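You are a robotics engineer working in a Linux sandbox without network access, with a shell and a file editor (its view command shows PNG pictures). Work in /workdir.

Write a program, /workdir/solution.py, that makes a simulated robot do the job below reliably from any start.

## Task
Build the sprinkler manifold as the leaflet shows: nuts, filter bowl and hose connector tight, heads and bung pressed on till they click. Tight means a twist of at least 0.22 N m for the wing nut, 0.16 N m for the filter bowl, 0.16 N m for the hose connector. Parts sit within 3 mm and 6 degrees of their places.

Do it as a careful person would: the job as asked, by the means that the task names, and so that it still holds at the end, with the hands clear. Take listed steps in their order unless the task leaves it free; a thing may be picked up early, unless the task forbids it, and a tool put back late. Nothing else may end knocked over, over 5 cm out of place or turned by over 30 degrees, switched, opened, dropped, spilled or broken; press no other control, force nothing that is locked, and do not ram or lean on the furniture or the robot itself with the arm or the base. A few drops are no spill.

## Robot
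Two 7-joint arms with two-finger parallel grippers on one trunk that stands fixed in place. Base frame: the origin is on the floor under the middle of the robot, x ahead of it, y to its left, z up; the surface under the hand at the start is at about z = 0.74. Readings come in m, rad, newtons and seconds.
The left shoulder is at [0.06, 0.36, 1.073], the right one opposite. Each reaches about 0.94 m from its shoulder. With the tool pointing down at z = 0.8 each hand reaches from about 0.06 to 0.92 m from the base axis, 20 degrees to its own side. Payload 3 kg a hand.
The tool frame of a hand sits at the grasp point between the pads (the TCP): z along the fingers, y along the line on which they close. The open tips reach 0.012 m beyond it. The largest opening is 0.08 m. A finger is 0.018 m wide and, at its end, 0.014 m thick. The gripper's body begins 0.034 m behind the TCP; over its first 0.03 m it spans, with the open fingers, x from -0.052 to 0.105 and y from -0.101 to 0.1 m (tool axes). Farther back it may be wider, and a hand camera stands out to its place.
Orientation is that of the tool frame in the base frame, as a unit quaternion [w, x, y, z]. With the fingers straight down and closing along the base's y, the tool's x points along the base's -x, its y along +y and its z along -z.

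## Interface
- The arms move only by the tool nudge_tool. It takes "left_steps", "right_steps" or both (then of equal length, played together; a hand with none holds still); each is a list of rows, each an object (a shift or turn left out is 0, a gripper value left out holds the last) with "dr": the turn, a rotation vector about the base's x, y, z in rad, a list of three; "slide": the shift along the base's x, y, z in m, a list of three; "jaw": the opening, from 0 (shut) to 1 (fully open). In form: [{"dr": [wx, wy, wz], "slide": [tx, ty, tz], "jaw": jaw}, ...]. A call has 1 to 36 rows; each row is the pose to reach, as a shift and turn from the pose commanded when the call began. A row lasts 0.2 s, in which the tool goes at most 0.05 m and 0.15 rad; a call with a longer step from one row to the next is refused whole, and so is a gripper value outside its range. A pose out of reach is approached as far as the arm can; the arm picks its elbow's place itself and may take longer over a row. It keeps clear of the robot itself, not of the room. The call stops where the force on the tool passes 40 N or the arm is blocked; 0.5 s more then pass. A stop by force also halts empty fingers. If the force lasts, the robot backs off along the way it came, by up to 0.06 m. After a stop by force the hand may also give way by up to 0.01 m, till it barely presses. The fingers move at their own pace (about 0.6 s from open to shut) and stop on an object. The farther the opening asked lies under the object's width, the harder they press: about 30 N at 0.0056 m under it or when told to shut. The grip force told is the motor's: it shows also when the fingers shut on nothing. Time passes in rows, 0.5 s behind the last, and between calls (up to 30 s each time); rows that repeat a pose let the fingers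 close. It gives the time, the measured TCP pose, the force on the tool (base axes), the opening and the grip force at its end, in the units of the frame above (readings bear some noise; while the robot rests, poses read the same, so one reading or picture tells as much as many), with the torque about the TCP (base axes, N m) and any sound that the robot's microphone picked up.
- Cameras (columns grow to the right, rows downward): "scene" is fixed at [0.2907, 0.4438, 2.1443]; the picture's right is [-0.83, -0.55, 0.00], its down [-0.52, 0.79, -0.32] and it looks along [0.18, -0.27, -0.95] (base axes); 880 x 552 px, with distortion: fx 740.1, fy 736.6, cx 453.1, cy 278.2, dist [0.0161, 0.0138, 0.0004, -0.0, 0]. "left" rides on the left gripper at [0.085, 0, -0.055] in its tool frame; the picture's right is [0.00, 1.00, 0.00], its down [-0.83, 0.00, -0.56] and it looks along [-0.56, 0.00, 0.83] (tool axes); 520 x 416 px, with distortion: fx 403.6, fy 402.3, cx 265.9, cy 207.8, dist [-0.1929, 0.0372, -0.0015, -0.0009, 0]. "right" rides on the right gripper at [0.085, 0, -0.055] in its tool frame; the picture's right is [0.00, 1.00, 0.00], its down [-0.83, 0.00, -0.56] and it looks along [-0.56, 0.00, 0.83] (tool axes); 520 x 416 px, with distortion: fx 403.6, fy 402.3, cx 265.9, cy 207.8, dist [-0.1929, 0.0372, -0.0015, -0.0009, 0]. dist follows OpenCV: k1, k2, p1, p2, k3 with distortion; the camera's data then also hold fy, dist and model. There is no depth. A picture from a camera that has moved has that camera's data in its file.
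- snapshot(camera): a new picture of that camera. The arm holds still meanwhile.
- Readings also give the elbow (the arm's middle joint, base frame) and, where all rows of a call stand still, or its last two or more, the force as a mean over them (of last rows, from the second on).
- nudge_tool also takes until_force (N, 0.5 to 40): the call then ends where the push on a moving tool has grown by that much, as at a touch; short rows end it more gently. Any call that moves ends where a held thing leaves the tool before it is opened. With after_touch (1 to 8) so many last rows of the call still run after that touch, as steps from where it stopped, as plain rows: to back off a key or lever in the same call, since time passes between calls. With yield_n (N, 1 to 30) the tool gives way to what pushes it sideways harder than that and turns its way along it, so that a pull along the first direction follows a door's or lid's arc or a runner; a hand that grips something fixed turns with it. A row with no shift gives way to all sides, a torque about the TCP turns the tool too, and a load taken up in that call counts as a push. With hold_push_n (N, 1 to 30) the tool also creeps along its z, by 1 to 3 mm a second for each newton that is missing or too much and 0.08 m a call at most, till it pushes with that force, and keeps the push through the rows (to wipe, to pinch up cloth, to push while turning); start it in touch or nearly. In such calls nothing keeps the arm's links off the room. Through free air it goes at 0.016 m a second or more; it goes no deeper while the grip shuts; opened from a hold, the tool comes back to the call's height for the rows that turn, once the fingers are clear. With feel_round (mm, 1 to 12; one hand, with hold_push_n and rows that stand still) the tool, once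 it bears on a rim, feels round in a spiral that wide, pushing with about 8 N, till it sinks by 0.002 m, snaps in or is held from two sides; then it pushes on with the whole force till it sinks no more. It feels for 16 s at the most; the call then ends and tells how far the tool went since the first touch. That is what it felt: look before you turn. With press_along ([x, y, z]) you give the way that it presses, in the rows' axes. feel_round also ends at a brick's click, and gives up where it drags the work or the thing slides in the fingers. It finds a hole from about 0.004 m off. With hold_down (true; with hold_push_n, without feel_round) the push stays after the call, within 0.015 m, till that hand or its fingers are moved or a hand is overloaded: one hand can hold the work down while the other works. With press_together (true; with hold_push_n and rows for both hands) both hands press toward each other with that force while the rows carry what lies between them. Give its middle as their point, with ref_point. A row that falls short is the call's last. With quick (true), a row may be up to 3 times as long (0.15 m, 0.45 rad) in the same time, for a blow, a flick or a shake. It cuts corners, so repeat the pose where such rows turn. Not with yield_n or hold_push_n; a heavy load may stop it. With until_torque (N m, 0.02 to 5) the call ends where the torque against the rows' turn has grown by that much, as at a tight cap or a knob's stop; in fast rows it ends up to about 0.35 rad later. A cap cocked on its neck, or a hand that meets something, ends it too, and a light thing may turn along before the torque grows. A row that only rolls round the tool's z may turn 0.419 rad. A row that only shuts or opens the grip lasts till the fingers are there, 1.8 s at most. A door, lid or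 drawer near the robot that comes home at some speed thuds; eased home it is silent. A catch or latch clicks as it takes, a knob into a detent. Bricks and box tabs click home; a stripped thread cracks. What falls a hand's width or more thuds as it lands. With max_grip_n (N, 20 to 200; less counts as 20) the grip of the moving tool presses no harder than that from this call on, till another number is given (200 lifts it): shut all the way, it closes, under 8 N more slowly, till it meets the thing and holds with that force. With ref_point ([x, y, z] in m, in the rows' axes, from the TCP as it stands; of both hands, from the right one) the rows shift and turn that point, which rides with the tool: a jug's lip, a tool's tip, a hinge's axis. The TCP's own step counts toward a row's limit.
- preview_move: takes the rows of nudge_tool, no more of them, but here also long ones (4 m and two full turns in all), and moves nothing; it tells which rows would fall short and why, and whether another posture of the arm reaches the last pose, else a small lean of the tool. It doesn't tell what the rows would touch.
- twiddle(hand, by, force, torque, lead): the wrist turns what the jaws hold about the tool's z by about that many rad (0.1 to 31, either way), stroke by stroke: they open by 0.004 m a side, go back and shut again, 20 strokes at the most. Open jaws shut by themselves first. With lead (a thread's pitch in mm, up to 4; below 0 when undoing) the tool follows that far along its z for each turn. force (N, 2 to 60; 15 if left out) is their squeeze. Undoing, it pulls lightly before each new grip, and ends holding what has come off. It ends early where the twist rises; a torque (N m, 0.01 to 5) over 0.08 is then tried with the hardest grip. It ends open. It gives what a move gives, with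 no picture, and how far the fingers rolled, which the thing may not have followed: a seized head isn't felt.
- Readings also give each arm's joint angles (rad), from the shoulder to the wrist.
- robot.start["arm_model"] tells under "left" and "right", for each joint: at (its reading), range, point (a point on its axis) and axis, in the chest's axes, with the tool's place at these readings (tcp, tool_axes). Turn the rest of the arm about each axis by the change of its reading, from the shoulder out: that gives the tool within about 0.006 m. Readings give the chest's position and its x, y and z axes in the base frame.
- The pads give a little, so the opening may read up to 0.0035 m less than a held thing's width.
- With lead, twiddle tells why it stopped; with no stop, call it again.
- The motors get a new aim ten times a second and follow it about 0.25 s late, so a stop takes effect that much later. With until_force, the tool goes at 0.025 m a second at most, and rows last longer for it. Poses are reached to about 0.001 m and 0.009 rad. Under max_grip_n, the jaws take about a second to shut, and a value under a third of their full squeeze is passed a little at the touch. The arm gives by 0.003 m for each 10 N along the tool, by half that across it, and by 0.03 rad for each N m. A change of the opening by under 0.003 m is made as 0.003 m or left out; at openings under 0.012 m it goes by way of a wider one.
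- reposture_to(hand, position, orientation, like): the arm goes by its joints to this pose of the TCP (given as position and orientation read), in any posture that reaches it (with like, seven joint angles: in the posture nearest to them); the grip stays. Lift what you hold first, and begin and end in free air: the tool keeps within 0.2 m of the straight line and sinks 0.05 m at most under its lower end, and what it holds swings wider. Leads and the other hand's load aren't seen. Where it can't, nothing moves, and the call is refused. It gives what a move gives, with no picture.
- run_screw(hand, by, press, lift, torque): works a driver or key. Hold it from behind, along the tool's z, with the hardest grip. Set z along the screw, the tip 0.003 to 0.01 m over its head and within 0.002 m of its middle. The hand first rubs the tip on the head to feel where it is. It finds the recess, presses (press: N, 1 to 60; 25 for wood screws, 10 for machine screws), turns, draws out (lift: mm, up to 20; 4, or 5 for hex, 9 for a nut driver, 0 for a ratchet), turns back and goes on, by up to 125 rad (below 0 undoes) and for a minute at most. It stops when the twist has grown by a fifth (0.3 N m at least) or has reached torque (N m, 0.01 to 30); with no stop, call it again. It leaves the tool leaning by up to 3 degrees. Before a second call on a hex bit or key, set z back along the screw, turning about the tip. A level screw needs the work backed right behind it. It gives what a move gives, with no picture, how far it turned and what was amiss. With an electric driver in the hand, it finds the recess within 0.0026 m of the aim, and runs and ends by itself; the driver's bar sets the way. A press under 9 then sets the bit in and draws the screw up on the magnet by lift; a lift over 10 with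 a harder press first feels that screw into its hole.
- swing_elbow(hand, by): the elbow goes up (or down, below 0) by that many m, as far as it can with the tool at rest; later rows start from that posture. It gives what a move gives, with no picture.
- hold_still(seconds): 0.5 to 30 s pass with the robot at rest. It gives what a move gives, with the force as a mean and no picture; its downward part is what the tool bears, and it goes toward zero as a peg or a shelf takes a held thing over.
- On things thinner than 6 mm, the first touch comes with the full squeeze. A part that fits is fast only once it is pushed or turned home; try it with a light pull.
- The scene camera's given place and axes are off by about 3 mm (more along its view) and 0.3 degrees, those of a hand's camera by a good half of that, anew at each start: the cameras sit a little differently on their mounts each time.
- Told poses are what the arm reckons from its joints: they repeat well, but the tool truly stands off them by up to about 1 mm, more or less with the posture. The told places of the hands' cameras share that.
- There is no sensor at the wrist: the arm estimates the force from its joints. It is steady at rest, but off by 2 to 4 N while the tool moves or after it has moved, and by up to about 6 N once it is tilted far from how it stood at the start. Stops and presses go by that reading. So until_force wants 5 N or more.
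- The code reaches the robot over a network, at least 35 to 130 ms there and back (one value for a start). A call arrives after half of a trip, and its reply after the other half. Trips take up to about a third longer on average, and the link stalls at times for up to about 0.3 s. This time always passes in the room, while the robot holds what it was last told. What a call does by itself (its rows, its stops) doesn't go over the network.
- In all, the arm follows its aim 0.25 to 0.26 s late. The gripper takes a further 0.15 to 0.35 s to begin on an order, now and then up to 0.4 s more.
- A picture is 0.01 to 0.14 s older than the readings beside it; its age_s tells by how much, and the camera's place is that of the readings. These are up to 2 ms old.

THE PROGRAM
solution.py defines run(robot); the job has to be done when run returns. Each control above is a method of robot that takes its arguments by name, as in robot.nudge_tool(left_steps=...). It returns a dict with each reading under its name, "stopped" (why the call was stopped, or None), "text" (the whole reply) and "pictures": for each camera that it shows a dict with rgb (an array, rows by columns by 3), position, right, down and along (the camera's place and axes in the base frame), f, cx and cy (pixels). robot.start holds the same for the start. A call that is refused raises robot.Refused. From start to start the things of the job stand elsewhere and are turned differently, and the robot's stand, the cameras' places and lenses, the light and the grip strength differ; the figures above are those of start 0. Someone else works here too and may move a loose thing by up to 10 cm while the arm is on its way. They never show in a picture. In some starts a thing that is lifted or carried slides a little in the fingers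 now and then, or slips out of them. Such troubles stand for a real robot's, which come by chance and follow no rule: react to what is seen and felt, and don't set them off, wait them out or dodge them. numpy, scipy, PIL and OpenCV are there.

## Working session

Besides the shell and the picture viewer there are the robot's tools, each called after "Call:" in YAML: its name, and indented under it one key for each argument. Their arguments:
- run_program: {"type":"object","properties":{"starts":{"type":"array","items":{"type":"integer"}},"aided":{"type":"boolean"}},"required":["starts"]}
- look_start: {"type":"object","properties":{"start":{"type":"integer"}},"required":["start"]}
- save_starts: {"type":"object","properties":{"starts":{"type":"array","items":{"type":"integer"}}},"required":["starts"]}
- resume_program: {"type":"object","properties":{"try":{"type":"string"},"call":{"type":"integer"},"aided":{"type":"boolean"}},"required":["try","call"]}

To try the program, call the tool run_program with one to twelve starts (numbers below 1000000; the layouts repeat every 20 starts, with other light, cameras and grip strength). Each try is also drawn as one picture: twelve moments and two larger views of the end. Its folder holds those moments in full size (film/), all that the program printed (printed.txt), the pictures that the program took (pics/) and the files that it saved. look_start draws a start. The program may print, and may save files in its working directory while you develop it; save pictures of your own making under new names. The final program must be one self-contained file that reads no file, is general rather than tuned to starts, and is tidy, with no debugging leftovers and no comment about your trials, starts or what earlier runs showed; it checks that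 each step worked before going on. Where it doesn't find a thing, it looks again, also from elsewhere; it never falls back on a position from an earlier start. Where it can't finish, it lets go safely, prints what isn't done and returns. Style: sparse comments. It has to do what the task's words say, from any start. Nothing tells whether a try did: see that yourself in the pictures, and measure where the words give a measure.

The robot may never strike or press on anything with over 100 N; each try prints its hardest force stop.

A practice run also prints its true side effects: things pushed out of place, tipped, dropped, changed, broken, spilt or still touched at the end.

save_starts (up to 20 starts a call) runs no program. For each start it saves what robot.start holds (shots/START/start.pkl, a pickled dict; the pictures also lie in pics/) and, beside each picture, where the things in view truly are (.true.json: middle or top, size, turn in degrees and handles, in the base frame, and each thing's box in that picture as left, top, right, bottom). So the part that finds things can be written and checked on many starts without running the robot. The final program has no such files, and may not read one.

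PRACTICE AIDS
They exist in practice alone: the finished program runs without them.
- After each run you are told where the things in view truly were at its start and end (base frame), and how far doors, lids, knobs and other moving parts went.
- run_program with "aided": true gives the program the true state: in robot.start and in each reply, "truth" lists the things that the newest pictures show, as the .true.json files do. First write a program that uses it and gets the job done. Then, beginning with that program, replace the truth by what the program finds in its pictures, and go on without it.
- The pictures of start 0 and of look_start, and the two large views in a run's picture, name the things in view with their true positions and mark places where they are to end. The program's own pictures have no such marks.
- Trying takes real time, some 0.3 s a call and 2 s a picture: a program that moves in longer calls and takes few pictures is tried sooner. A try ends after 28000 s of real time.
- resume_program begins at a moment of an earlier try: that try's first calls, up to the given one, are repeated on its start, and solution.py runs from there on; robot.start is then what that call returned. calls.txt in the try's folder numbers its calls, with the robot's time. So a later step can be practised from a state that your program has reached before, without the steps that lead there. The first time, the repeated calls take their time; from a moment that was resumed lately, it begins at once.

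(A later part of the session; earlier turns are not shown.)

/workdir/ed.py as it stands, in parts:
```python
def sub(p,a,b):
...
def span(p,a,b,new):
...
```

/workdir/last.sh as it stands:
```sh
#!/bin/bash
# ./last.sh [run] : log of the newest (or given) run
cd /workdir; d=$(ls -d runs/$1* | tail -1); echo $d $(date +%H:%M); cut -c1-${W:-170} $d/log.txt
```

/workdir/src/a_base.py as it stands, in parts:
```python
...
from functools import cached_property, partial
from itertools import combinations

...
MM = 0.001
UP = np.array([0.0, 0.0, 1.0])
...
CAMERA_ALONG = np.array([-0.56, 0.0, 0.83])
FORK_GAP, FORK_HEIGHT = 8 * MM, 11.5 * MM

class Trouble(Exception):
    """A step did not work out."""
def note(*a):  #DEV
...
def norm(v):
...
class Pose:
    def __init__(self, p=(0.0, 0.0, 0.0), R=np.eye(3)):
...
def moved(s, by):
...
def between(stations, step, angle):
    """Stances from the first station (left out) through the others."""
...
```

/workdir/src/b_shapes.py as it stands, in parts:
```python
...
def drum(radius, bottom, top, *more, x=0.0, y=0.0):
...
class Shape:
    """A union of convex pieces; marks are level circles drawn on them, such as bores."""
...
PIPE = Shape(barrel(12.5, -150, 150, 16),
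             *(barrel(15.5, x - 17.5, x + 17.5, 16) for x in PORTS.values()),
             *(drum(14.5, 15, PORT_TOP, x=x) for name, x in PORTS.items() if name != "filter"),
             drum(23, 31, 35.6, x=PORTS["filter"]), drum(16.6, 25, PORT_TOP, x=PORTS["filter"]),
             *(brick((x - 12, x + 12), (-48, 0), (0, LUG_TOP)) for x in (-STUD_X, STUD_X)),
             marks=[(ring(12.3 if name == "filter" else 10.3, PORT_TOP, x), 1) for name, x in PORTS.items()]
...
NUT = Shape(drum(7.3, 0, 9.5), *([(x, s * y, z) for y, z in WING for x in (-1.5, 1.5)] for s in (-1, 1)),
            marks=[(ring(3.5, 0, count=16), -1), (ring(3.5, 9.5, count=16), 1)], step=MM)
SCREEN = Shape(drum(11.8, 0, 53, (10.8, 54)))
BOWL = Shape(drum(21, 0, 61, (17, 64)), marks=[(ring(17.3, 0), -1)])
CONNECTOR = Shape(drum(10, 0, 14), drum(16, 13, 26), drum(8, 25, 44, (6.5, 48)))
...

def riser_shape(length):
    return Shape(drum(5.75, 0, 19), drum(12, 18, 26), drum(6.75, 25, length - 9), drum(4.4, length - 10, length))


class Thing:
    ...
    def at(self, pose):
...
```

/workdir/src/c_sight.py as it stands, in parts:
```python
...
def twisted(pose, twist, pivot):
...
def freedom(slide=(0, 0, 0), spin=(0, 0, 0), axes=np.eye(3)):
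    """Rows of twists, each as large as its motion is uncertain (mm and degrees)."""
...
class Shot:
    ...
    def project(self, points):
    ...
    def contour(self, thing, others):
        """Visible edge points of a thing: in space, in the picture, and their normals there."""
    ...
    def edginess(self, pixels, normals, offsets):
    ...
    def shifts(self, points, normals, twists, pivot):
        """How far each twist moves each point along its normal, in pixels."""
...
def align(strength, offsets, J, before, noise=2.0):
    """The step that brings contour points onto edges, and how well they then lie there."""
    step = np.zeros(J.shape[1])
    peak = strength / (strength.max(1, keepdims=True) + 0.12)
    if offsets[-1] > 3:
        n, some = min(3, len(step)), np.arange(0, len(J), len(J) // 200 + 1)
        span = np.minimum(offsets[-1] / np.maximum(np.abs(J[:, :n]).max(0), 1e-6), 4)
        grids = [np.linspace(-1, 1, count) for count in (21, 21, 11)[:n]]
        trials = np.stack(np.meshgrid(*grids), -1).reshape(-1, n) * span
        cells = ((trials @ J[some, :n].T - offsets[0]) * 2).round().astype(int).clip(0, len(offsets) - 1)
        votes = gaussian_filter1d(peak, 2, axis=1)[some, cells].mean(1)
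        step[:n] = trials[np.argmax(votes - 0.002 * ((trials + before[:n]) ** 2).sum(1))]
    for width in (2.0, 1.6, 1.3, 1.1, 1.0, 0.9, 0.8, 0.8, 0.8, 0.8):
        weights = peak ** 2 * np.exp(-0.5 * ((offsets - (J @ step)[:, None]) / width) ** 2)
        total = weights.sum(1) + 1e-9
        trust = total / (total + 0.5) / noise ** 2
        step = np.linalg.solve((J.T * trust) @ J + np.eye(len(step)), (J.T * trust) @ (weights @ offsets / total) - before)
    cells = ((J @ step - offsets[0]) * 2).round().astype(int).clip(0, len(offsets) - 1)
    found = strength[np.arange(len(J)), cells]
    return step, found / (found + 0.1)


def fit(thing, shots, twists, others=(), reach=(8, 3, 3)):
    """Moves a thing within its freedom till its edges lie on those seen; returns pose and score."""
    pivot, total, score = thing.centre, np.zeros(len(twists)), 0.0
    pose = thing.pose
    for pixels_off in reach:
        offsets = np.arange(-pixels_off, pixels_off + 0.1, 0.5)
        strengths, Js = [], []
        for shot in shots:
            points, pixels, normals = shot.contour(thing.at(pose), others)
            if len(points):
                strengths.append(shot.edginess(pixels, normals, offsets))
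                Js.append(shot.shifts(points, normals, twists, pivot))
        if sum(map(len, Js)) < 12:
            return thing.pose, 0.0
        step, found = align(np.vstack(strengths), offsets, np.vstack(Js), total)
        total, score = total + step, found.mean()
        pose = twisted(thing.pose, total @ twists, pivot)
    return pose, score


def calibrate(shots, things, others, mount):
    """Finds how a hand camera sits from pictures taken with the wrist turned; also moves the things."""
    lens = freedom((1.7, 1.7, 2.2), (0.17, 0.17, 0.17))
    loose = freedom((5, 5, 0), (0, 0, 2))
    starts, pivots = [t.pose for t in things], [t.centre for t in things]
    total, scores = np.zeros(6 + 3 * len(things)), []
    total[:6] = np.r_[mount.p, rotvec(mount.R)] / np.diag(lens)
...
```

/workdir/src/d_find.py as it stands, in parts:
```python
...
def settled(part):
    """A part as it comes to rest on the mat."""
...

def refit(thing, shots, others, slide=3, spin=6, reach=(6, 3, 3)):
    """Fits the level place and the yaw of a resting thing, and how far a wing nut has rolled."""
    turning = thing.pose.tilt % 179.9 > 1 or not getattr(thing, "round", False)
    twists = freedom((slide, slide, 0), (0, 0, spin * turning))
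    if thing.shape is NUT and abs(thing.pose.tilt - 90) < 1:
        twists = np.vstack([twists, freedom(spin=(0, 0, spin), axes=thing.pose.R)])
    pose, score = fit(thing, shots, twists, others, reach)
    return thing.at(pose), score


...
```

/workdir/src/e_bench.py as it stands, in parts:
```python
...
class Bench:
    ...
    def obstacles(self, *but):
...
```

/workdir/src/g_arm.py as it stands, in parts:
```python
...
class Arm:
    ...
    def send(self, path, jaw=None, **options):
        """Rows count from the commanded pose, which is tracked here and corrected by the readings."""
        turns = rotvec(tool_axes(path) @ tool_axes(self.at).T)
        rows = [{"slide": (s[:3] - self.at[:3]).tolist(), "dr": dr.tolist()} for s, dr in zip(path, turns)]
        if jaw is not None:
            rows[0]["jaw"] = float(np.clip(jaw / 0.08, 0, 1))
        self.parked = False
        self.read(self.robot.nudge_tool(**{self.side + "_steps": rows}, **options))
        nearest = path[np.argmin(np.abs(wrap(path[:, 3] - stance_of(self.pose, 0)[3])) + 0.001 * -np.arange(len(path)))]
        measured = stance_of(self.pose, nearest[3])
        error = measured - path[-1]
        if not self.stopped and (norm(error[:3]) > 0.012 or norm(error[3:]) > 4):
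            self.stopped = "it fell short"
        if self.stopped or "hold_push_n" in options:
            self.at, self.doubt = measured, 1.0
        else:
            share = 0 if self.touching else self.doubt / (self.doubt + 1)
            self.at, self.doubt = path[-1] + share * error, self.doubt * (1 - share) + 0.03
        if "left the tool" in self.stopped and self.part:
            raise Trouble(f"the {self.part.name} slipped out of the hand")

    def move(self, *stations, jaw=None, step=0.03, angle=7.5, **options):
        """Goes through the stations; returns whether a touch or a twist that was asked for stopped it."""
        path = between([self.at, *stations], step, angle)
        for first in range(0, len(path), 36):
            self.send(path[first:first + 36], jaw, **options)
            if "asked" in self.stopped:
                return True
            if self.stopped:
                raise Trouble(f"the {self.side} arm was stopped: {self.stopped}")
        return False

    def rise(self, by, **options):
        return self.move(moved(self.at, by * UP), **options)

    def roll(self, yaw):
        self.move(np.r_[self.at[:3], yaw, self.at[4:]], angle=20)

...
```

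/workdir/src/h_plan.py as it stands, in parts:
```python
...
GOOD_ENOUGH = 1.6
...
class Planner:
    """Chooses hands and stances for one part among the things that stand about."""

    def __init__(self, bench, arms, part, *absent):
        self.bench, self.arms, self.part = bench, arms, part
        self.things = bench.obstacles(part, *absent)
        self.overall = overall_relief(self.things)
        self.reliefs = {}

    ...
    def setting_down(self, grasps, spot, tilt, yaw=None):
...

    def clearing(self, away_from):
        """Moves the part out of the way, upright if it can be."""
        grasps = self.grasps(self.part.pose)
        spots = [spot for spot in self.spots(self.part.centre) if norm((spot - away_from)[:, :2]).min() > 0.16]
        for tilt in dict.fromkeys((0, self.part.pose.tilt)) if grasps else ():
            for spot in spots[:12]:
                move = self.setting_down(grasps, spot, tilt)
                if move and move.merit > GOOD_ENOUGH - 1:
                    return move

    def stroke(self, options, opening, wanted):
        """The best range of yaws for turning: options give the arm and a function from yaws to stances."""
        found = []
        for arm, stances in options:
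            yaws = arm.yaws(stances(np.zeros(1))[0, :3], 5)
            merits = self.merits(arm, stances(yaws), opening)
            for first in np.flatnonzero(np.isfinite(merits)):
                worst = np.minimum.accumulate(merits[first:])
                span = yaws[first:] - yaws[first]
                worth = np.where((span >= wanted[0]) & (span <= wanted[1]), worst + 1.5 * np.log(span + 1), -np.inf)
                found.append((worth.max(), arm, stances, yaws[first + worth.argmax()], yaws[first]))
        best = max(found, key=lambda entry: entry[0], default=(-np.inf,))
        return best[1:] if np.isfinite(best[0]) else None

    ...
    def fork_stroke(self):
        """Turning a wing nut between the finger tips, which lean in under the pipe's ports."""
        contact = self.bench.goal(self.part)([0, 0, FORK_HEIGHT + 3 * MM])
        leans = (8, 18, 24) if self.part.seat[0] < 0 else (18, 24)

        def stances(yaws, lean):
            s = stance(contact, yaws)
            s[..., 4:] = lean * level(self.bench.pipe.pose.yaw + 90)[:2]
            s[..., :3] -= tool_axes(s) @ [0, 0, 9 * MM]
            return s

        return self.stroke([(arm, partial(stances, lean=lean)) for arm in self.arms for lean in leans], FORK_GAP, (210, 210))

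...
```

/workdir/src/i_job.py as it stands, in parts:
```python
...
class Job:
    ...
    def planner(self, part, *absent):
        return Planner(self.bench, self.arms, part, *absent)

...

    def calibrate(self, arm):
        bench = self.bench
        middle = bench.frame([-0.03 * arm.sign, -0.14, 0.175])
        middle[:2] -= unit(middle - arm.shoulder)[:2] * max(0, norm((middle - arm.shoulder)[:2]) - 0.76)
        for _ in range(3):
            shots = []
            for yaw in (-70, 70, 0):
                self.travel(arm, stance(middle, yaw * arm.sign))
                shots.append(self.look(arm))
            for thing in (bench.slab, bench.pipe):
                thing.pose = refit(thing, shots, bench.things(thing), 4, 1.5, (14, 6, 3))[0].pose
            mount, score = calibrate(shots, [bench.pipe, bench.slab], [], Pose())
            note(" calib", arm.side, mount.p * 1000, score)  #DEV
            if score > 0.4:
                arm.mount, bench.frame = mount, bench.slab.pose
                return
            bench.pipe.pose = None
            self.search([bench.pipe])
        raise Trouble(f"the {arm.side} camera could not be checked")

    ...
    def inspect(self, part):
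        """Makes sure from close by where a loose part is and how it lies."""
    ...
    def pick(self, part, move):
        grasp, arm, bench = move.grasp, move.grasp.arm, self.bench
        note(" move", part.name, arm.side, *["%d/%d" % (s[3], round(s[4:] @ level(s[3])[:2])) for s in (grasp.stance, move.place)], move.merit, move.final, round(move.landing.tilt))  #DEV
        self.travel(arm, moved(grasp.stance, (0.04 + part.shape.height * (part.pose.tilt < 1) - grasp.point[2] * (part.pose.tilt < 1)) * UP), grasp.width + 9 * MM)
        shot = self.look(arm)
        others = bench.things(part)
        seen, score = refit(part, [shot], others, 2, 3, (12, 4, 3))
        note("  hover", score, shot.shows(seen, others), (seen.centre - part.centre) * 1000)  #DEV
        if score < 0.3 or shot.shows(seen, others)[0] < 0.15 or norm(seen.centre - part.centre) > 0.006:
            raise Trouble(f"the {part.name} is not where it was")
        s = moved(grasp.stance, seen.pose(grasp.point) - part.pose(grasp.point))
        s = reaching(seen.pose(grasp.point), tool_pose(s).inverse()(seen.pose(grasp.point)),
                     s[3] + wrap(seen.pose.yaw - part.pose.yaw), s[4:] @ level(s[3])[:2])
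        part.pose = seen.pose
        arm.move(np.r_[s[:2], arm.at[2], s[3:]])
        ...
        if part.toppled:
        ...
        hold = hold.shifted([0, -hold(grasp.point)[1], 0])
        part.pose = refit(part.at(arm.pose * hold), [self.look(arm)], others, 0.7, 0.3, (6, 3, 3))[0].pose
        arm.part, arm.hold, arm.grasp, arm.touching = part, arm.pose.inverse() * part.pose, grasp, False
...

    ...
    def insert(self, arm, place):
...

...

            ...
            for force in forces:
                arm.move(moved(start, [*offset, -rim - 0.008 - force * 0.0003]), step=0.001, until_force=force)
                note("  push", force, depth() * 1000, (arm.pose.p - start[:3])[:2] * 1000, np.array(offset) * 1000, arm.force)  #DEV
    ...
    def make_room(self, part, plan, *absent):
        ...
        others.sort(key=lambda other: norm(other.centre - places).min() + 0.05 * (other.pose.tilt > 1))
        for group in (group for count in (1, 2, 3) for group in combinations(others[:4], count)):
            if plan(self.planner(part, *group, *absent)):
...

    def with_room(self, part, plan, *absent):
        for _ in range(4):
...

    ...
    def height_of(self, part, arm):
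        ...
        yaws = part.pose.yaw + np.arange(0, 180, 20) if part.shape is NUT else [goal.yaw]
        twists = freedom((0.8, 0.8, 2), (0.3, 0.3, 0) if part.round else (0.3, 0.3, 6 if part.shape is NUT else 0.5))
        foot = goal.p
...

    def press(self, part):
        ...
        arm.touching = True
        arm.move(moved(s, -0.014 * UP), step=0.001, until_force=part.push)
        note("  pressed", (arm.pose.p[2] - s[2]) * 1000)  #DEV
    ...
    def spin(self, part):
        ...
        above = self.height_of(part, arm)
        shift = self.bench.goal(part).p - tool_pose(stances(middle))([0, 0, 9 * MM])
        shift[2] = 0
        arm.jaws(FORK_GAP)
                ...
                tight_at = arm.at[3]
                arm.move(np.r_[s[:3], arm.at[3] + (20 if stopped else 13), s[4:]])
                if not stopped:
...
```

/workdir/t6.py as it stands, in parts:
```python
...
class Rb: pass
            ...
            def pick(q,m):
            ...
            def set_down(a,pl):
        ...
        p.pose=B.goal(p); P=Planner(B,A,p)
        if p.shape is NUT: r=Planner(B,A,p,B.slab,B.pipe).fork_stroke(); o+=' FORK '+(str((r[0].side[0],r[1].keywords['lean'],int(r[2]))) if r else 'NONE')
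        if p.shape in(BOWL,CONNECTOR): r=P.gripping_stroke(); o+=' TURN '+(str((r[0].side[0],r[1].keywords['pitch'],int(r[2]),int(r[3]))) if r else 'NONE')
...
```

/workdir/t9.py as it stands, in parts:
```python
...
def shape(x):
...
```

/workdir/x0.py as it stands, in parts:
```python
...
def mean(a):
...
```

View /workdir/v/b.png

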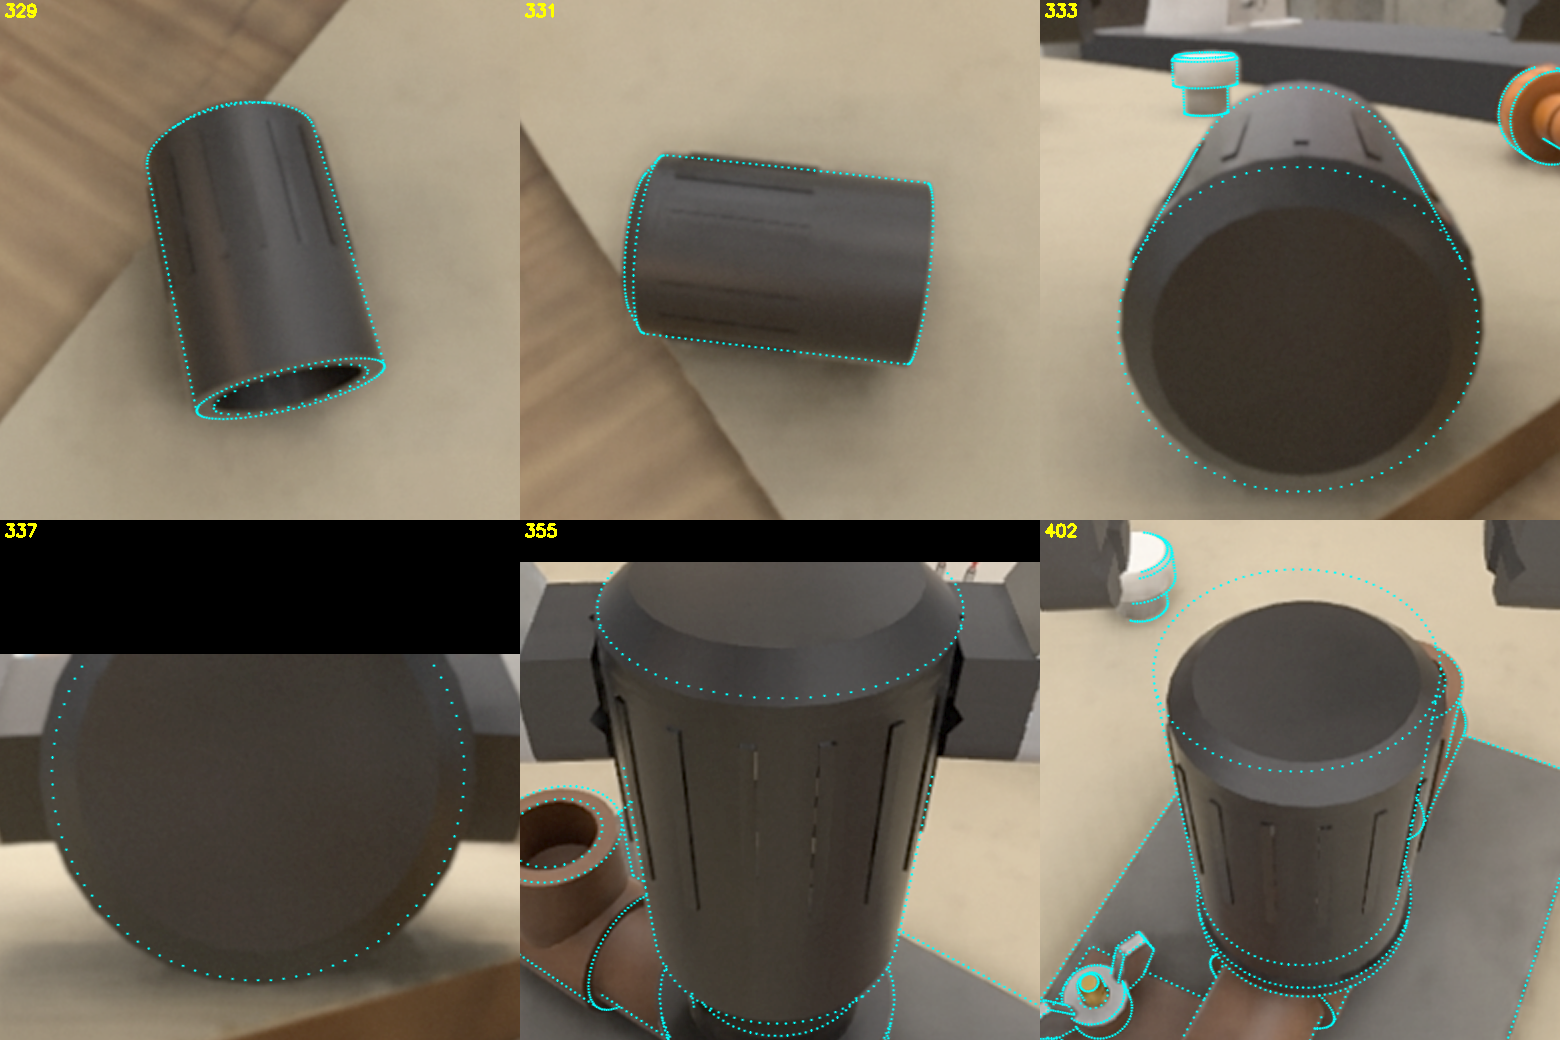

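View /workdir/v/a.png

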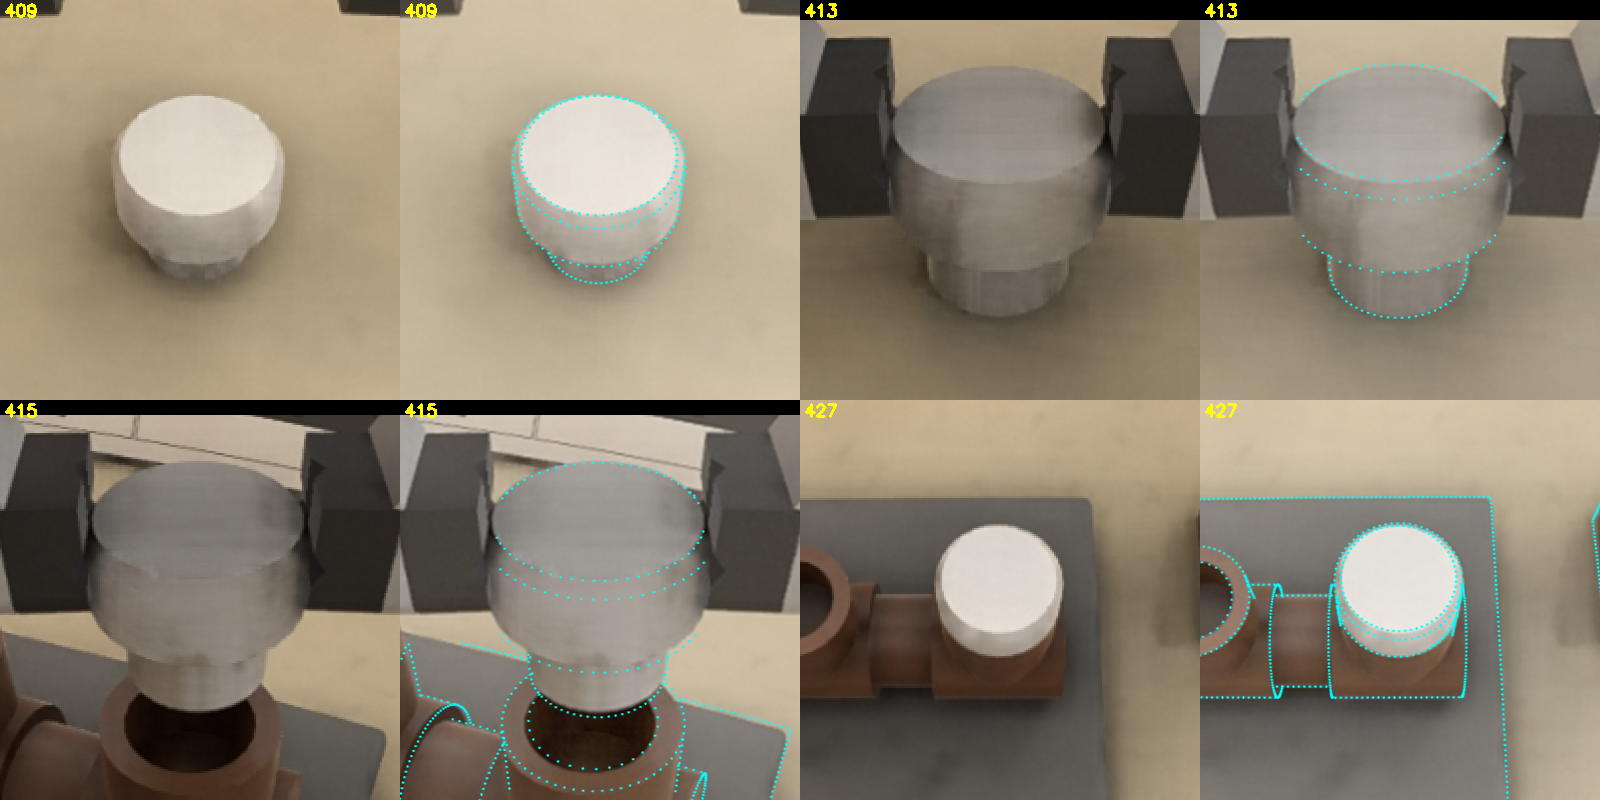

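```bash
cd /workdir && ./py - <<'EOF'
from ed import *
span('c_sight.py',"def fit(thing","def calibrate",'''def fit(thing, shots, twists, others=(), reach=(8, 3, 3)):
    """Moves a thing within its freedom till its edges lie on those seen; returns pose and score.

    A small thing may also swell a little, so that its size is not taken for its distance.
    """
    pivot, total, score = thing.centre, np.zeros(len(twists)), 0.0
    pose, swell = thing.pose, 0.03 * (thing.shape.radius < 0.08)
    for pixels_off in reach:
        offsets = np.arange(-pixels_off, pixels_off + 0.1, 0.5)
        strengths, Js = [], []
        for shot in shots:
            points, pixels, normals = shot.contour(thing.at(pose), others)
            if len(points):
                outward = ((pixels - shot.project(pose(thing.shape.middle))) * normals).sum(1)
                strengths.append(shot.edginess(pixels, normals, offsets))
                Js.append(np.c_[shot.shifts(points, normals, twists, pivot), swell * outward])
        count = sum(map(len, Js))
        if count < 12:
            return thing.pose, 0.0
        step, found = align(np.vstack(strengths), offsets, np.vstack(Js), np.r_[total, 0], max(2, count ** 0.5 / 4))
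        total, score = total + step[:-1], found.mean()
        pose = twisted(thing.pose, total @ twists, pivot)
    return pose, score


''')
sub('c_sight.py',"n, some = min(3, len(step)),","n, some = min(3, len(step) - 1),")
sub('d_find.py',"def refit(thing, shots, others, slide=3, spin=6, reach=(6, 3, 3)):","def refit(thing, shots, others, slide=3, spin=6, reach=(6, 3, 3), lift=0):")
sub('d_find.py',"    pose, score = fit(thing, shots, twists, others, reach)\n    return thing.at","    pose, score = fit(thing, shots, np.vstack([twists, freedom((0, 0, lift))]), others, reach)\n    return thing.at")
sub('i_job.py',"refit(part, [shot], others, 2, 3, (12, 4, 3))","refit(part, [shot], others, 1, 2, (12, 4, 3), 0.6)")
sub('i_job.py',"others, 0.7, 0.3, (6, 3, 3))[0].pose","others, 0.5, 0.3, (6, 3, 3), 0.3)[0].pose")
sub('i_job.py',"""        twists = freedom((0.8, 0.8, 2), (0.3, 0.3, 0) if part.round else (0.3, 0.3, 6 if part.shape is NUT else 0.5))""","""        play, spin = (1, 0.5) if part.shape is PIPE else (0.3, 6 * (part.shape is NUT))
        twists = np.vstack([freedom((0, 0, 2), (0, 0, spin)), freedom((play, play, 0))])""")
sub('b_shapes.py',"BOWL = Shape(drum(21, 0, 61, (17, 64))","BOWL = Shape(drum(21, 0, 60, (17, 64))")
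sub('a_base.py',"FORK_GAP, FORK_HEIGHT = 8 * MM","FORK_GAP, FORK_HEIGHT = 9.5 * MM")
sub('h_plan.py',"FORK_HEIGHT + 3 * MM","FORK_HEIGHT + 2 * MM")
sub('h_plan.py',"@ [0, 0, 9 * MM]","@ [0, 0, 10 * MM]")
sub('h_plan.py',"(8, 18, 24) if self.part.seat[0] < 0 else (18, 24)","(10, 19, 24) if self.part.seat[0] < 0 else (19, 24)")
sub('i_job.py',"([0, 0, 9 * MM])\n        shift","([0, 0, 10 * MM])\n        shift")
sub('i_job.py',"(20 if stopped else 13)","(24 if stopped else 17)")
sub('i_job.py',"-rim - 0.008 - force * 0.0003","-rim - 0.01 - force * 0.0006")
sub('i_job.py',"moved(s, -0.014 * UP), step=0.001, until_force=part.push","moved(s, -0.026 * UP), step=0.001, until_force=part.push")
sub('g_arm.py',"if not self.stopped and (norm(error[:3]) > 0.012","if not self.stopped and not self.touching and (norm(error[:3]) > 0.008")
span('g_arm.py',"        path = between([self.at","    def rise",'''        path = between([self.at, *stations], step, angle)
        for first in range(0, len(path), 36):
            rows = path[first:first + 36]
            self.send(rows, jaw, **options)
            if self.stopped == "it fell short" and len(between([self.at, rows[-1]], 0.005, 3)) < 6:
                self.send(between([self.at, rows[-1]], 0.005, 3), **options)
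            if "asked" in self.stopped:
                return True
            if self.stopped:
                note("  STOP", self.reply["text"][:300], self.at, rows[-1])  #DEV
                raise Trouble(f"the {self.side} arm was stopped: {self.stopped}")
        return False

''')
span('h_plan.py',"    def clearing(","    def stroke(",'''    def clearings(self, away_from):
        """Moves that take the part out of the way, upright if it can be."""
        grasps = self.grasps(self.part.pose)
        spots = [spot for spot in self.spots(self.part.centre)
                 if norm((spot - away_from)[:, :2]).min() > 0.17 and norm(spot - self.part.centre) > 0.06]
        for tilt in dict.fromkeys((0, self.part.pose.tilt)) if grasps else ():
            for spot in spots[:16]:
                move = self.setting_down(grasps, spot, tilt)
                if move and move.merit > GOOD_ENOUGH - 1:
                    yield move

''')
span('i_job.py',"        for group in (group for count","    def with_room",'''
        def helpful(other, group):
            for move in islice(self.planner(other).clearings(places), 6):
                if plan(Planner(self.bench, self.arms, part, (*group, *absent), [settled(other.at(move.landing))])):
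                    return move

        for group in (group for count in (1, 2, 3) for group in combinations(others[:4], count)):
            if plan(self.planner(part, *group, *absent)):
                for other in (other for other in group if helpful(other, group)):
                    self.inspect(other)
                    move = helpful(other, group)
                    if move:
                        self.pick(other, move)
                        self.set_down(move.grasp.arm, move.place)
                        return True
        return False

''')
sub('i_job.py',"return Planner(self.bench, self.arms, part, *absent)","return Planner(self.bench, self.arms, part, absent)")
sub('h_plan.py',"def __init__(self, bench, arms, part, *absent):","def __init__(self, bench, arms, part, absent=(), added=()):")
sub('h_plan.py',"bench.obstacles(part, *absent)\n","bench.obstacles(part, *absent) + list(added)\n")
sub('a_base.py',"import combinations","import combinations, islice")
sub('./t6.py',"Planner(B,A,p,B.slab,B.pipe)","Planner(B,A,p,(B.slab,B.pipe))")
EOF
./build.sh '{"resume":"/workdir/runs/030_start3/cp_402.pkl"}'; (./py t6.py 0,9,1,2,4,5,6,7,8,10,11,12,13,14,15,16,18,19 > v/o1 2>&1 &)
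```

```text
(no output)
```

Call:
resume_program:
  try: "030_start3"
  call: 402

```text
start 3: the program ran to its end; ended at 1370 s after 239 calls; force stops 0; side effects: none; picture: runs/031_start3/film.png
truly, at the start (base frame, m): manifold pipe middle [0.5, 0.001, 0.775], turned -95.0 degrees; rubber grommet middle [0.45, -0.403, 0.763], turned -4.0 degrees; long riser middle [0.655, -0.308, 0.818], turned -95.0 degrees; rubber grommet middle [0.427, -0.283, 0.763], turned -141.0 degrees; short riser middle [0.609, -0.33, 0.792], turned -18.0 degrees; rubber grommet middle [0.519, -0.45, 0.763], turned -9.0 degrees; medium riser middle [0.661, -0.249, 0.808], turned -95.0 degrees; filter screen middle [0.604, 0.317, 0.779], turned 92.0 degrees; wing nut middle [0.568, 0.244, 0.759], turned -169.0 degrees; wing nut middle [0.484, 0.299, 0.759], turned 69.0 degrees; red sprinkler head middle [0.595, -0.376, 0.765], turned 173.0 degrees; green sprinkler head middle [0.423, -0.357, 0.765], turned -102.0 degrees; blue sprinkler head middle [0.701, -0.443, 0.765], turned -123.0 degrees; filter bowl middle [0.698, 0.404, 0.773], turned -138.0 degrees; hose connector middle [0.527, 0.364, 0.768], turned 47.0 degrees; flushing bung middle [0.538, 0.202, 0.765], turned -119.0 degrees
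truly, at the end (base frame, m): manifold pipe middle [0.635, -0.011, 0.8], turned -95.0 degrees; rubber grommet middle [0.528, 0.055, 0.763], turned -1.0 degrees; long riser middle [0.655, -0.308, 0.818], turned -95.0 degrees; rubber grommet middle [0.678, -0.101, 0.789], turned -56.0 degrees; short riser middle [0.609, -0.33, 0.792], turned -18.0 degrees; rubber grommet middle [0.52, -0.062, 0.764], turned 93.0 degrees; medium riser middle [0.661, -0.249, 0.808], turned -95.0 degrees; wing nut middle [0.607, -0.054, 0.792], turned 53.0 degrees; wing nut middle [0.615, 0.037, 0.792], turned -119.0 degrees; red sprinkler head middle [0.595, -0.376, 0.765], turned 173.0 degrees; green sprinkler head middle [0.423, -0.357, 0.765], turned -102.0 degrees; blue sprinkler head middle [0.701, -0.443, 0.765], turned -123.0 degrees; filter bowl middle [0.655, 0.069, 0.845], turned -41.0 degrees; hose connector middle [0.66, 0.127, 0.833], turned 61.0 degrees; flushing bung middle [0.635, -0.15, 0.822], turned -149.0 degrees; riser block middle [0.655, -0.308, 0.764], turned -95.0 degrees
the short riser's grommet is not in its place
the short riser's grommet does not sit right in the hand
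the short riser's grommet is not in the grip (24.2 mm)
the short riser's grommet does not sit right in the hand
the short riser's grommet does not sit right in the hand
the short riser's grommet is not in the grip (24.5 mm)
not done: ["short riser's grommet", "medium riser's grommet", "long riser's grommet", 'short riser', 'medium riser', 'long riser', 'green head', 'blue head', 'red head']
```

```bash
cd /workdir && ./last.sh | grep -v -e hover -e inspect -e picked -e " lag" | head -150
```

```text
runs/031_start3 22:28
== bung call 402 t 879.9 cpu 1
 move bung right 45/0 15/0 8.42 True 0
[415]  hold 0.59 [ 0.03 -0.25  0.04] 0.58 [-0.59 -0.25  0.51] -0.22 [0.89 0.78]
  push 7 1.16 [0.53 0.01] [0 0] [-1.2  0.8  0.7]
  push 13 1.16 [0.43 0.11] [0 0] [-1.1  0.   2.4]
  push 20 1.06 [ 0.93 -0.19] [0 0] [-1.7  0.4  2.8]
   heard snap 921.7
  push 27 -0.24 [ 0.63 -0.39] [0 0] [-1.8 -0.7  1.5]
[424]  seen 0.72 0.86 [-0.02 -0.23  0.25] -4.81 t 923.9
== hose connector call 424 t 923.9 cpu 3
 move hose connector left 46/-51 -120/36 4.72 False 3
  set down True 0.43
 move hose connector right 45/0 45/0 8.48 True 0
[453]  hold 0.59 [-0.11 -0.12 -0.03] 0.65 [-0.86 -0.12 -0.08] -1.66 [0.95 0.69]
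  track 0.62 [ 1.12 -0.34  0.  ] -0.04
  push 7 6.31 [-0.11  0.21] [0 0] [-1.2  0.   1. ]
[459]  seen 0.68 0.89 [-0.15 -0.01  6.46] -4.79 t 999.6
 screw right {'pitch': 0} 115.0 50.0
[462]  turned 715.0 False -0.07 [-1.   1.5  1.1] 30.2
  turned 780.0 False -0.05 [-2.1  0.1  1. ] 30.5
  turned 845.0 False -0.04 [-4.  -2.   1.1] 30.7
  turned 910.0 False -0.03 [-1.1  0.7  1.3] 31.0
  turned 975.0 False -0.01 [-1.9  0.7  1.2] 30.7
  turned 1040.0 False -0.06 [-4.4 -3.   1.1] 30.2
  turned 1083.14 True -0.14 [-1.5  0.5  2.2] 30.2
  turned 1093.6 True -0.29 [-3.3  0.7  0.6] 30.2
[536]  seen 0.64 0.79 [-0.01 -0.07  0.9 ] -5.05 t 1160.6
== short riser's grommet call 536 t 1160.6 cpu 8
 move short riser's grommet left -60/0 -45/0 8.71 True 0
[550]  hold 0.46 [-0.1  -0.09 -0.06] 0.6 [-3.61  0.3   1.38] -1.84 [0.97 0.72]
  push 7 -2.37 [ 0.33 -0.44] [0 0] [0.2 0.7 1. ]
  push 13 -2.44 [ 0.33 -0.44] [0 0] [-1.4  0.1  0.9]
[557]  seen 0.28 0.7 [ 0.03 -0.09  5.29] -5.24 t 1205.8
!! the short riser's grommet is not in its place call 557
 move short riser's grommet right -15/-10 30/-10 7.4 True 0
[571]  hold 0.11 [ 0.06 -0.01  0.01] 0.28 [ 4.23 -0.11  3.89] 4.63 [0.94 0.83]
!! the short riser's grommet does not sit right in the hand call 571
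  set down False -6.63
 move short riser's grommet left -139/10 -120/-57 4.13 False 12
!! the short riser's grommet is not in the grip (24.2 mm) call 588
 move short riser's grommet right 0/-10 30/-10 7.09 True 0
[603]  hold 0.1 [-0.01  0.03 -0.02] 0.23 [ 1.27 -0.04  1.6 ] -2.04 [0.97 0.78]
!! the short riser's grommet does not sit right in the hand call 603
  set down False -7.63
 move short riser's grommet right 45/0 30/0 8.17 True 0
[622]  hold 0.1 [ 0.05 -0.01  0.03] 0.33 [-0.59 -0.07 -4.49] -1.3 [0.95 0.77]
!! the short riser's grommet does not sit right in the hand call 622
  set down False -7.34
 move short riser's grommet right 45/0 30/0 8.22 True 0
!! the short riser's grommet is not in the grip (24.5 mm) call 638
```

```bash
cd /workdir && ./last.sh | sed -n '/== short riser/,$p' | grep -e picked -e hover -e inspect | head -12; cat v/o1; ./py rp.py 031 544,548,550,557,569,571 "short riser's grommet" 100 ro
```

```text
[539][541] inspect short riser's grommet [(0.9, 0, 0, [290.0, -195.0, 11.0])]
[544]  hover 0.84 [1. 1.] [ 0.15 -0.27  0.07]
[548]  picked 0.84 24.7 [-0.1  -0.14  0.11]
[561][563] inspect short riser's grommet [(0.9, 0, 0, [448.0, -88.0, 11.0])]
[565]  hover 0.87 [1. 1.] [-0.02 -0.1   0.  ]
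[569]  picked 0.87 25.9 [-0.21  0.2  -0.31]
[580][582] inspect short riser's grommet [(0.69, 79, 40, [61.0, -123.0, 14.0])]
[585]  hover 0.66 [0.81 1.  ] [ 2.02  0.23 -0.78]
[593][595] inspect short riser's grommet [(0.94, 0, 0, [407.0, -161.0, 11.0])]
[597]  hover 0.88 [1. 1.] [-0.27  0.06 -0.05]
[601]  picked 0.88 26.4 [-0.27  0.1  -0.02]
[612][614] inspect short riser's grommet [(0.93, 0, 0, [-51.0, -134.0, 11.0])]
0 [ 0.68 -0.  ] 26s left wing nut: r 37/35>30/-33 m4.4 @-61,-150 t22 FORK ('r', 10, 155) | right wing nut: [filter screen] r 49/0>60/0 m8.6 @-120,-151 t0 l -35/-10>-6/-10 m2.4 @0,-120LYING r -6/0>150/-58 m2.9 @-181,-154 t32 FORK ('l', 19, 50) | filter bowl: l 1/-10>-6/-10 m3.5 @-60,-111LYING r -6/30>90/-52 m4.0 @-1,-125 t8 TURN ('r', 0, 110, -40) | hose connector: l 78/-51>-120/36 m4.6 @-119,-152 t3 TURN ('l', 10, -55, -135) | short riser: r 50/0>219/0 m3.4 @-11,-140LYING l -141/-42>-120/55 m3.9
9 [ 0.77 -0.01] 43s left wing nut: [bung] l 3/-10>-150/-10 m7.2 @-360,99 t0 [filter screen] l -9/0>-30/0 m7.8 @119,-152 t0 [bung] l 0/10>0/10 m6.8 @180,-125 t0 [filter bowl] l 27/-45>-60/41 m4.9 @-360,99 t3 [filter bowl] l 0/10>-120/10 m7.6 @59,-175 t0 [filter bowl] r 30/-10>0/-10 m7.9 @240,-125 t0 [hose connector] l -62/38>-120/-45 m4.3 @-360,100 t6 [hose connector] l 0/10>-120/10 m7.6 @59,-175 t0 NONE FORK ('r', 10, 155) | right wing nut: l 67/10>-90/-48 m4.3 @-57,-152 t31 FORK ('l', 19, 50) | filter bowl: TURN ('l', 0, 55, -95) | hose connector: TURN ('l', 10, -45, -130) | long grommet: r -122/-15>92/-15 m3.9E @60,-152LYING l 1/35>-30/-32 m4.4 @-59,-150 t11 | red head: r 45/30>150/-60 m3.8 @-62,-178LYING r 150/-38>-30/37 m4.9
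1 [0.78 0.04] 18s left wing nut: l -200/20>60/-48 m3.7 @-1,-151 t22 FORK ('l', 10, 70) | right wing nut: l -27/10>-185/10 m3.6 @0,-147LYING r -5/35>120/-45 m4.1 @0,-152 t9 FORK ('r', 19, 155) | filter bowl: l -36/0>-185/0 m3.4 @0,-111LYING r -5/38>120/-48 m3.9 @0,-152 t3 TURN ('l', 0, 55, -95) | hose connector: l -92/0>85/0 m3.8E @-120,-151LYING r -5/38>120/-49 m4.3 @0,-124 t2 TURN ('l', 10, -50, -135)
2 [0.64 0.12] 21s left wing nut: l -141/-45>-150/23 m3.9 @59,-150 t22 FORK ('r', 10, 170) | right wing nut: l 27/-20>5/-20 m3.2 @0,-120LYING r 5/10>120/-48 m3.7 @-2,-153 t31 FORK ('r', 19, 165) | filter bowl: l -139/20>-90/-58 m4.2 @-57,-152 t12 TURN ('l', 0, 60, -90) | hose connector: l 52/-20>5/-20 m3.7 @-119,-129LYING r 5/35>0/-48 m4.2 @0,-152 t6 TURN ('l', 10, -45, -130)
4 [0.79 0.12] 15s left wing nut: l -105/-38>-120/30 m4.4 @-1,-151 t22 FORK ('l', 10, 80) | right wing nut: l 22/10>-120/-48 m4.1 @2,-126 t32 FORK ('r', 19, 160) | filter bowl: l 55/30>-89/30 m3.2E @-120,-152LYING r 1/30>-60/-52 m4.4 @1,-151 t8 TURN ('l', 0, 65, -85) | hose connector: l -2/-45>-90/35 m4.6 @-119,-152 t9 TURN ('l', 10, -50, -130) | long grommet: r 94/30>30/30 m4.0 | long riser: r -44/30>30/30 m5.7
5 [ 0.7  -0.02] 23s left wing nut: l -104/10>-30/-48 m3.7 @-178,-149 t31 FORK ('r', 10, 155) | right wing nut: [filter screen] l -7/-10>0/-10 m7.3 @-240,-152 t0 l -48/-20>-90/38 m4.4 @-362,-175 t31 FORK ('l', 19, 50) | filter bowl: l 77/-15>-93/-15 m3.0E @-60,-152LYING r 177/-38>120/44 m3.5 @-238,-173 t8 TURN ('l', 0, 50, -100) | hose connector: l -1/-48>-120/35 m4.8 @-119,-152 t6 TURN ('l', 10, -55, -135) | red head: r 169/20>120/-52 m4.6 @59,-125 t2
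6 [0.75 0.05] 14s left wing nut: l -24/10>-90/-48 m4.1 @-57,-151 t31 FORK ('r', 10, 160) | right wing nut: FORK ('r', 19, 155) | filter bowl: l -36/-45>-120/41 m4.7 @-60,-151 t3 TURN ('l', 0, 55, -95) | hose connector: l -109/-51>-90/36 m3.6 @-179,-124 t3 TURN ('l', 10, -50, -135)
7 [0.74 0.05] 17s left wing nut: l -119/-30>-120/28 m-1.1 @237,-150 t31 FORK ('r', 10, 160) | right wing nut: l 6/-10>0/-10 m3.4 @0,-119LYING r 0/10>90/-48 m3.9 @57,-152 t31 FORK ('r', 19, 150) | filter bowl: l 2/-38>-120/40 m4.7 @-122,-123 t11 TURN ('l', 0, 55, -95) | hose connector: l -180/20>-150/-60 m2.4 @0,-174 t10 TURN ('l', 10, -50, -130)
8 [0.69 0.03] 18s left wing nut: l 47/30>-30/-38 m4.3 @-59,-150 t22 FORK ('r', 10, 160) | right wing nut: l -5/10>-120/-48 m3.7 @2,-153 t31 FORK ('r', 19, 160) | filter bowl: l -85/38>-30/-48 m4.9 @-59,-151 t3 TURN ('l', 0, 55, -95) | hose connector: l 31/-10>-4/-10 m3.4 @-59,-129LYING r -4/33>120/-54 m3.9 @-59,-151 t2 TURN ('l', 10, -55, -135)
10 [0.69 0.01] 18s left wing nut: l -86/38>-30/-42 m5.2 @-59,-151 t9 FORK ('r', 10, 160) | right wing nut: l -49/-30>-90/28 m0.1 @-262,99 t31 FORK NONE | filter bowl: l 27/-30>-120/52 m4.7 @-61,-151 t8 TURN ('r', 0, 110, -40) | hose connector: l -59/33>-30/-47 m4.1 @-60,-152 t9 TURN ('l', 10, -55, -135)
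11 [0.8  0.02] 15s pipe: r 0/0>0/0 m5.5 @-39,-164 t0 | left wing nut: l 54/10>0/-48 m3.6 @-299,-149 t31 FORK ('l', 10, 65) | right wing nut: l -26/-10>0/48 m-1.0 @180,-127 t31 FORK ('l', 19, 55) | filter bowl: l -93/-45>-90/37 m4.6 @-121,-125 t8 TURN ('l', 0, 55, -95) | hose connector: l 2/-10>0/-10 m3.7 @-180,-156LYING r 0/41>120/-46 m4.2 @-59,-151 t2 TURN ('l', 10, -45, -130)
12 [ 0.79 -0.01] 15s left wing nut: l -32/20>-90/-48 m4.4 @-118,-152 t22 FORK ('r', 10, 155) | right wing nut: l 102/0>-150/-58 m2.7 @1,-177 t32 FORK ('l', 19, 55) | filter bowl: l -127/-48>-90/38 m4.2 @-180,-124 t3 TURN ('l', 0, 55, -95) | bung: l 5/0>-30/0 m8.2 @0,-125 t0 | hose connector: l -5/0>-179/0 m3.4 @-120,-129LYING r 1/30>120/-57 m3.9 @-59,-151 t2 TURN ('l', 10, -45, -130)
13 [0.75 0.09] 16s left wing nut: l -82/10>-90/-48 m3.8 @-57,-125 t31 FORK ('r', 10, 155) | right wing nut: l -95/-20>-120/38 m-2.0 @117,-173 t31 FORK ('r', 19, 155) | filter bowl: l -5/-30>-90/52 m4.3 @-61,-151 t8 TURN ('l', 0, 60, -90) | hose connector: l 5/0>-175/0 m3.4 @-59,-156LYING r 5/38>120/-49 m3.9 @0,-151 t2 TURN ('l', 10, -45, -125)
14 [0.8  0.04] 18s left wing nut: l 87/10>-90/-48 m3.7 @-57,-151 t31 FORK ('l', 10, 70) | right wing nut: [filter bowl] l -181/20>0/20 m6.0 @-259,87LYING l 11/0>-150/-58 m3.3 @61,-177 t31 FORK ('r', 19, 150) | filter bowl: l -180/-20>-1/-20 m3.7 @-119,-112LYING r -1/30>120/-52 m4.2 @-1,-125 t8 TURN ('l', 0, 55, -95) | bung: l -50/30>-60/30 m5.6 | hose connector: l -102/0>-91/0 m3.4E @-60,-152LYING r -1/41>120/-46 m3.9 @0,-151 t2 TURN ('l', 10, -45, -130)
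15 [0.8  0.11] 15s left wing nut: r -7/30>120/-50 m4.7 @59,-152 t9 FORK ('l', 10, 80) | right wing nut: l 35/0>-150/-58 m3.0 @121,-177 t32 FORK ('r', 19, 160) | filter bowl: l 19/0>-180/0 m3.5 @0,-111LYING r 0/41>120/-45 m4.0 @59,-125 t3 TURN ('l', 0, 60, -90) | hose connector: l -40/0>-180/0 m3.3 @0,-129LYING r 0/41>150/-42 m3.8 @0,-151 t6 TURN ('l', 10, -50, -130) | long grommet: r 82/30>30/30 m4.0 | long riser: r -44/30>30/30 m5.7 | red head: r 32/30>30/30 m5.2
16 [0.67 0.16] 15s left wing nut: l -120/30>-30/-38 m4.9 @-58,-150 t22 FORK ('r', 10, 170) | right wing nut: l 127/0>-150/-58 m2.7 @181,-177 t32 FORK ('r', 19, 165) | filter bowl: l -43/-38>-120/48 m4.7 @0,-151 t3 TURN ('l', 0, 65, -85) | hose connector: l -42/35>-90/-52 m3.9 @-60,-151 t2 TURN ('l', 10, -45, -130)
18 [0.72 0.11] 18s left wing nut: l -88/20>0/-48 m3.3 @-239,-123 t22 FORK ('r', 10, 165) | right wing nut: NONE FORK ('r', 19, 160) | filter bowl: l 14/-51>-120/35 m4.9 @0,-151 t3 TURN ('l', 0, 60, -90) | hose connector: l 12/-10>2/-10 m3.5 @-59,-129LYING r 2/38>120/-49 m4.0 @0,-151 t3 TURN ('l', 10, -45, -130)
19 [0.67 0.04] 18s left wing nut: l -73/-38>-150/20 m3.7 @-61,-149 t32 FORK ('r', 10, 160) | right wing nut: r 254/0>150/-58 m2.6 @-121,-177 t32 FORK NONE | filter bowl: r 217/-30>120/52 m3.3 @61,-151 t8 TURN ('l', 0, 55, -95) | hose connector: l -94/41>-90/-46 m4.6 @-120,-151 t3 TURN ('l', 10, -50, -135)
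```

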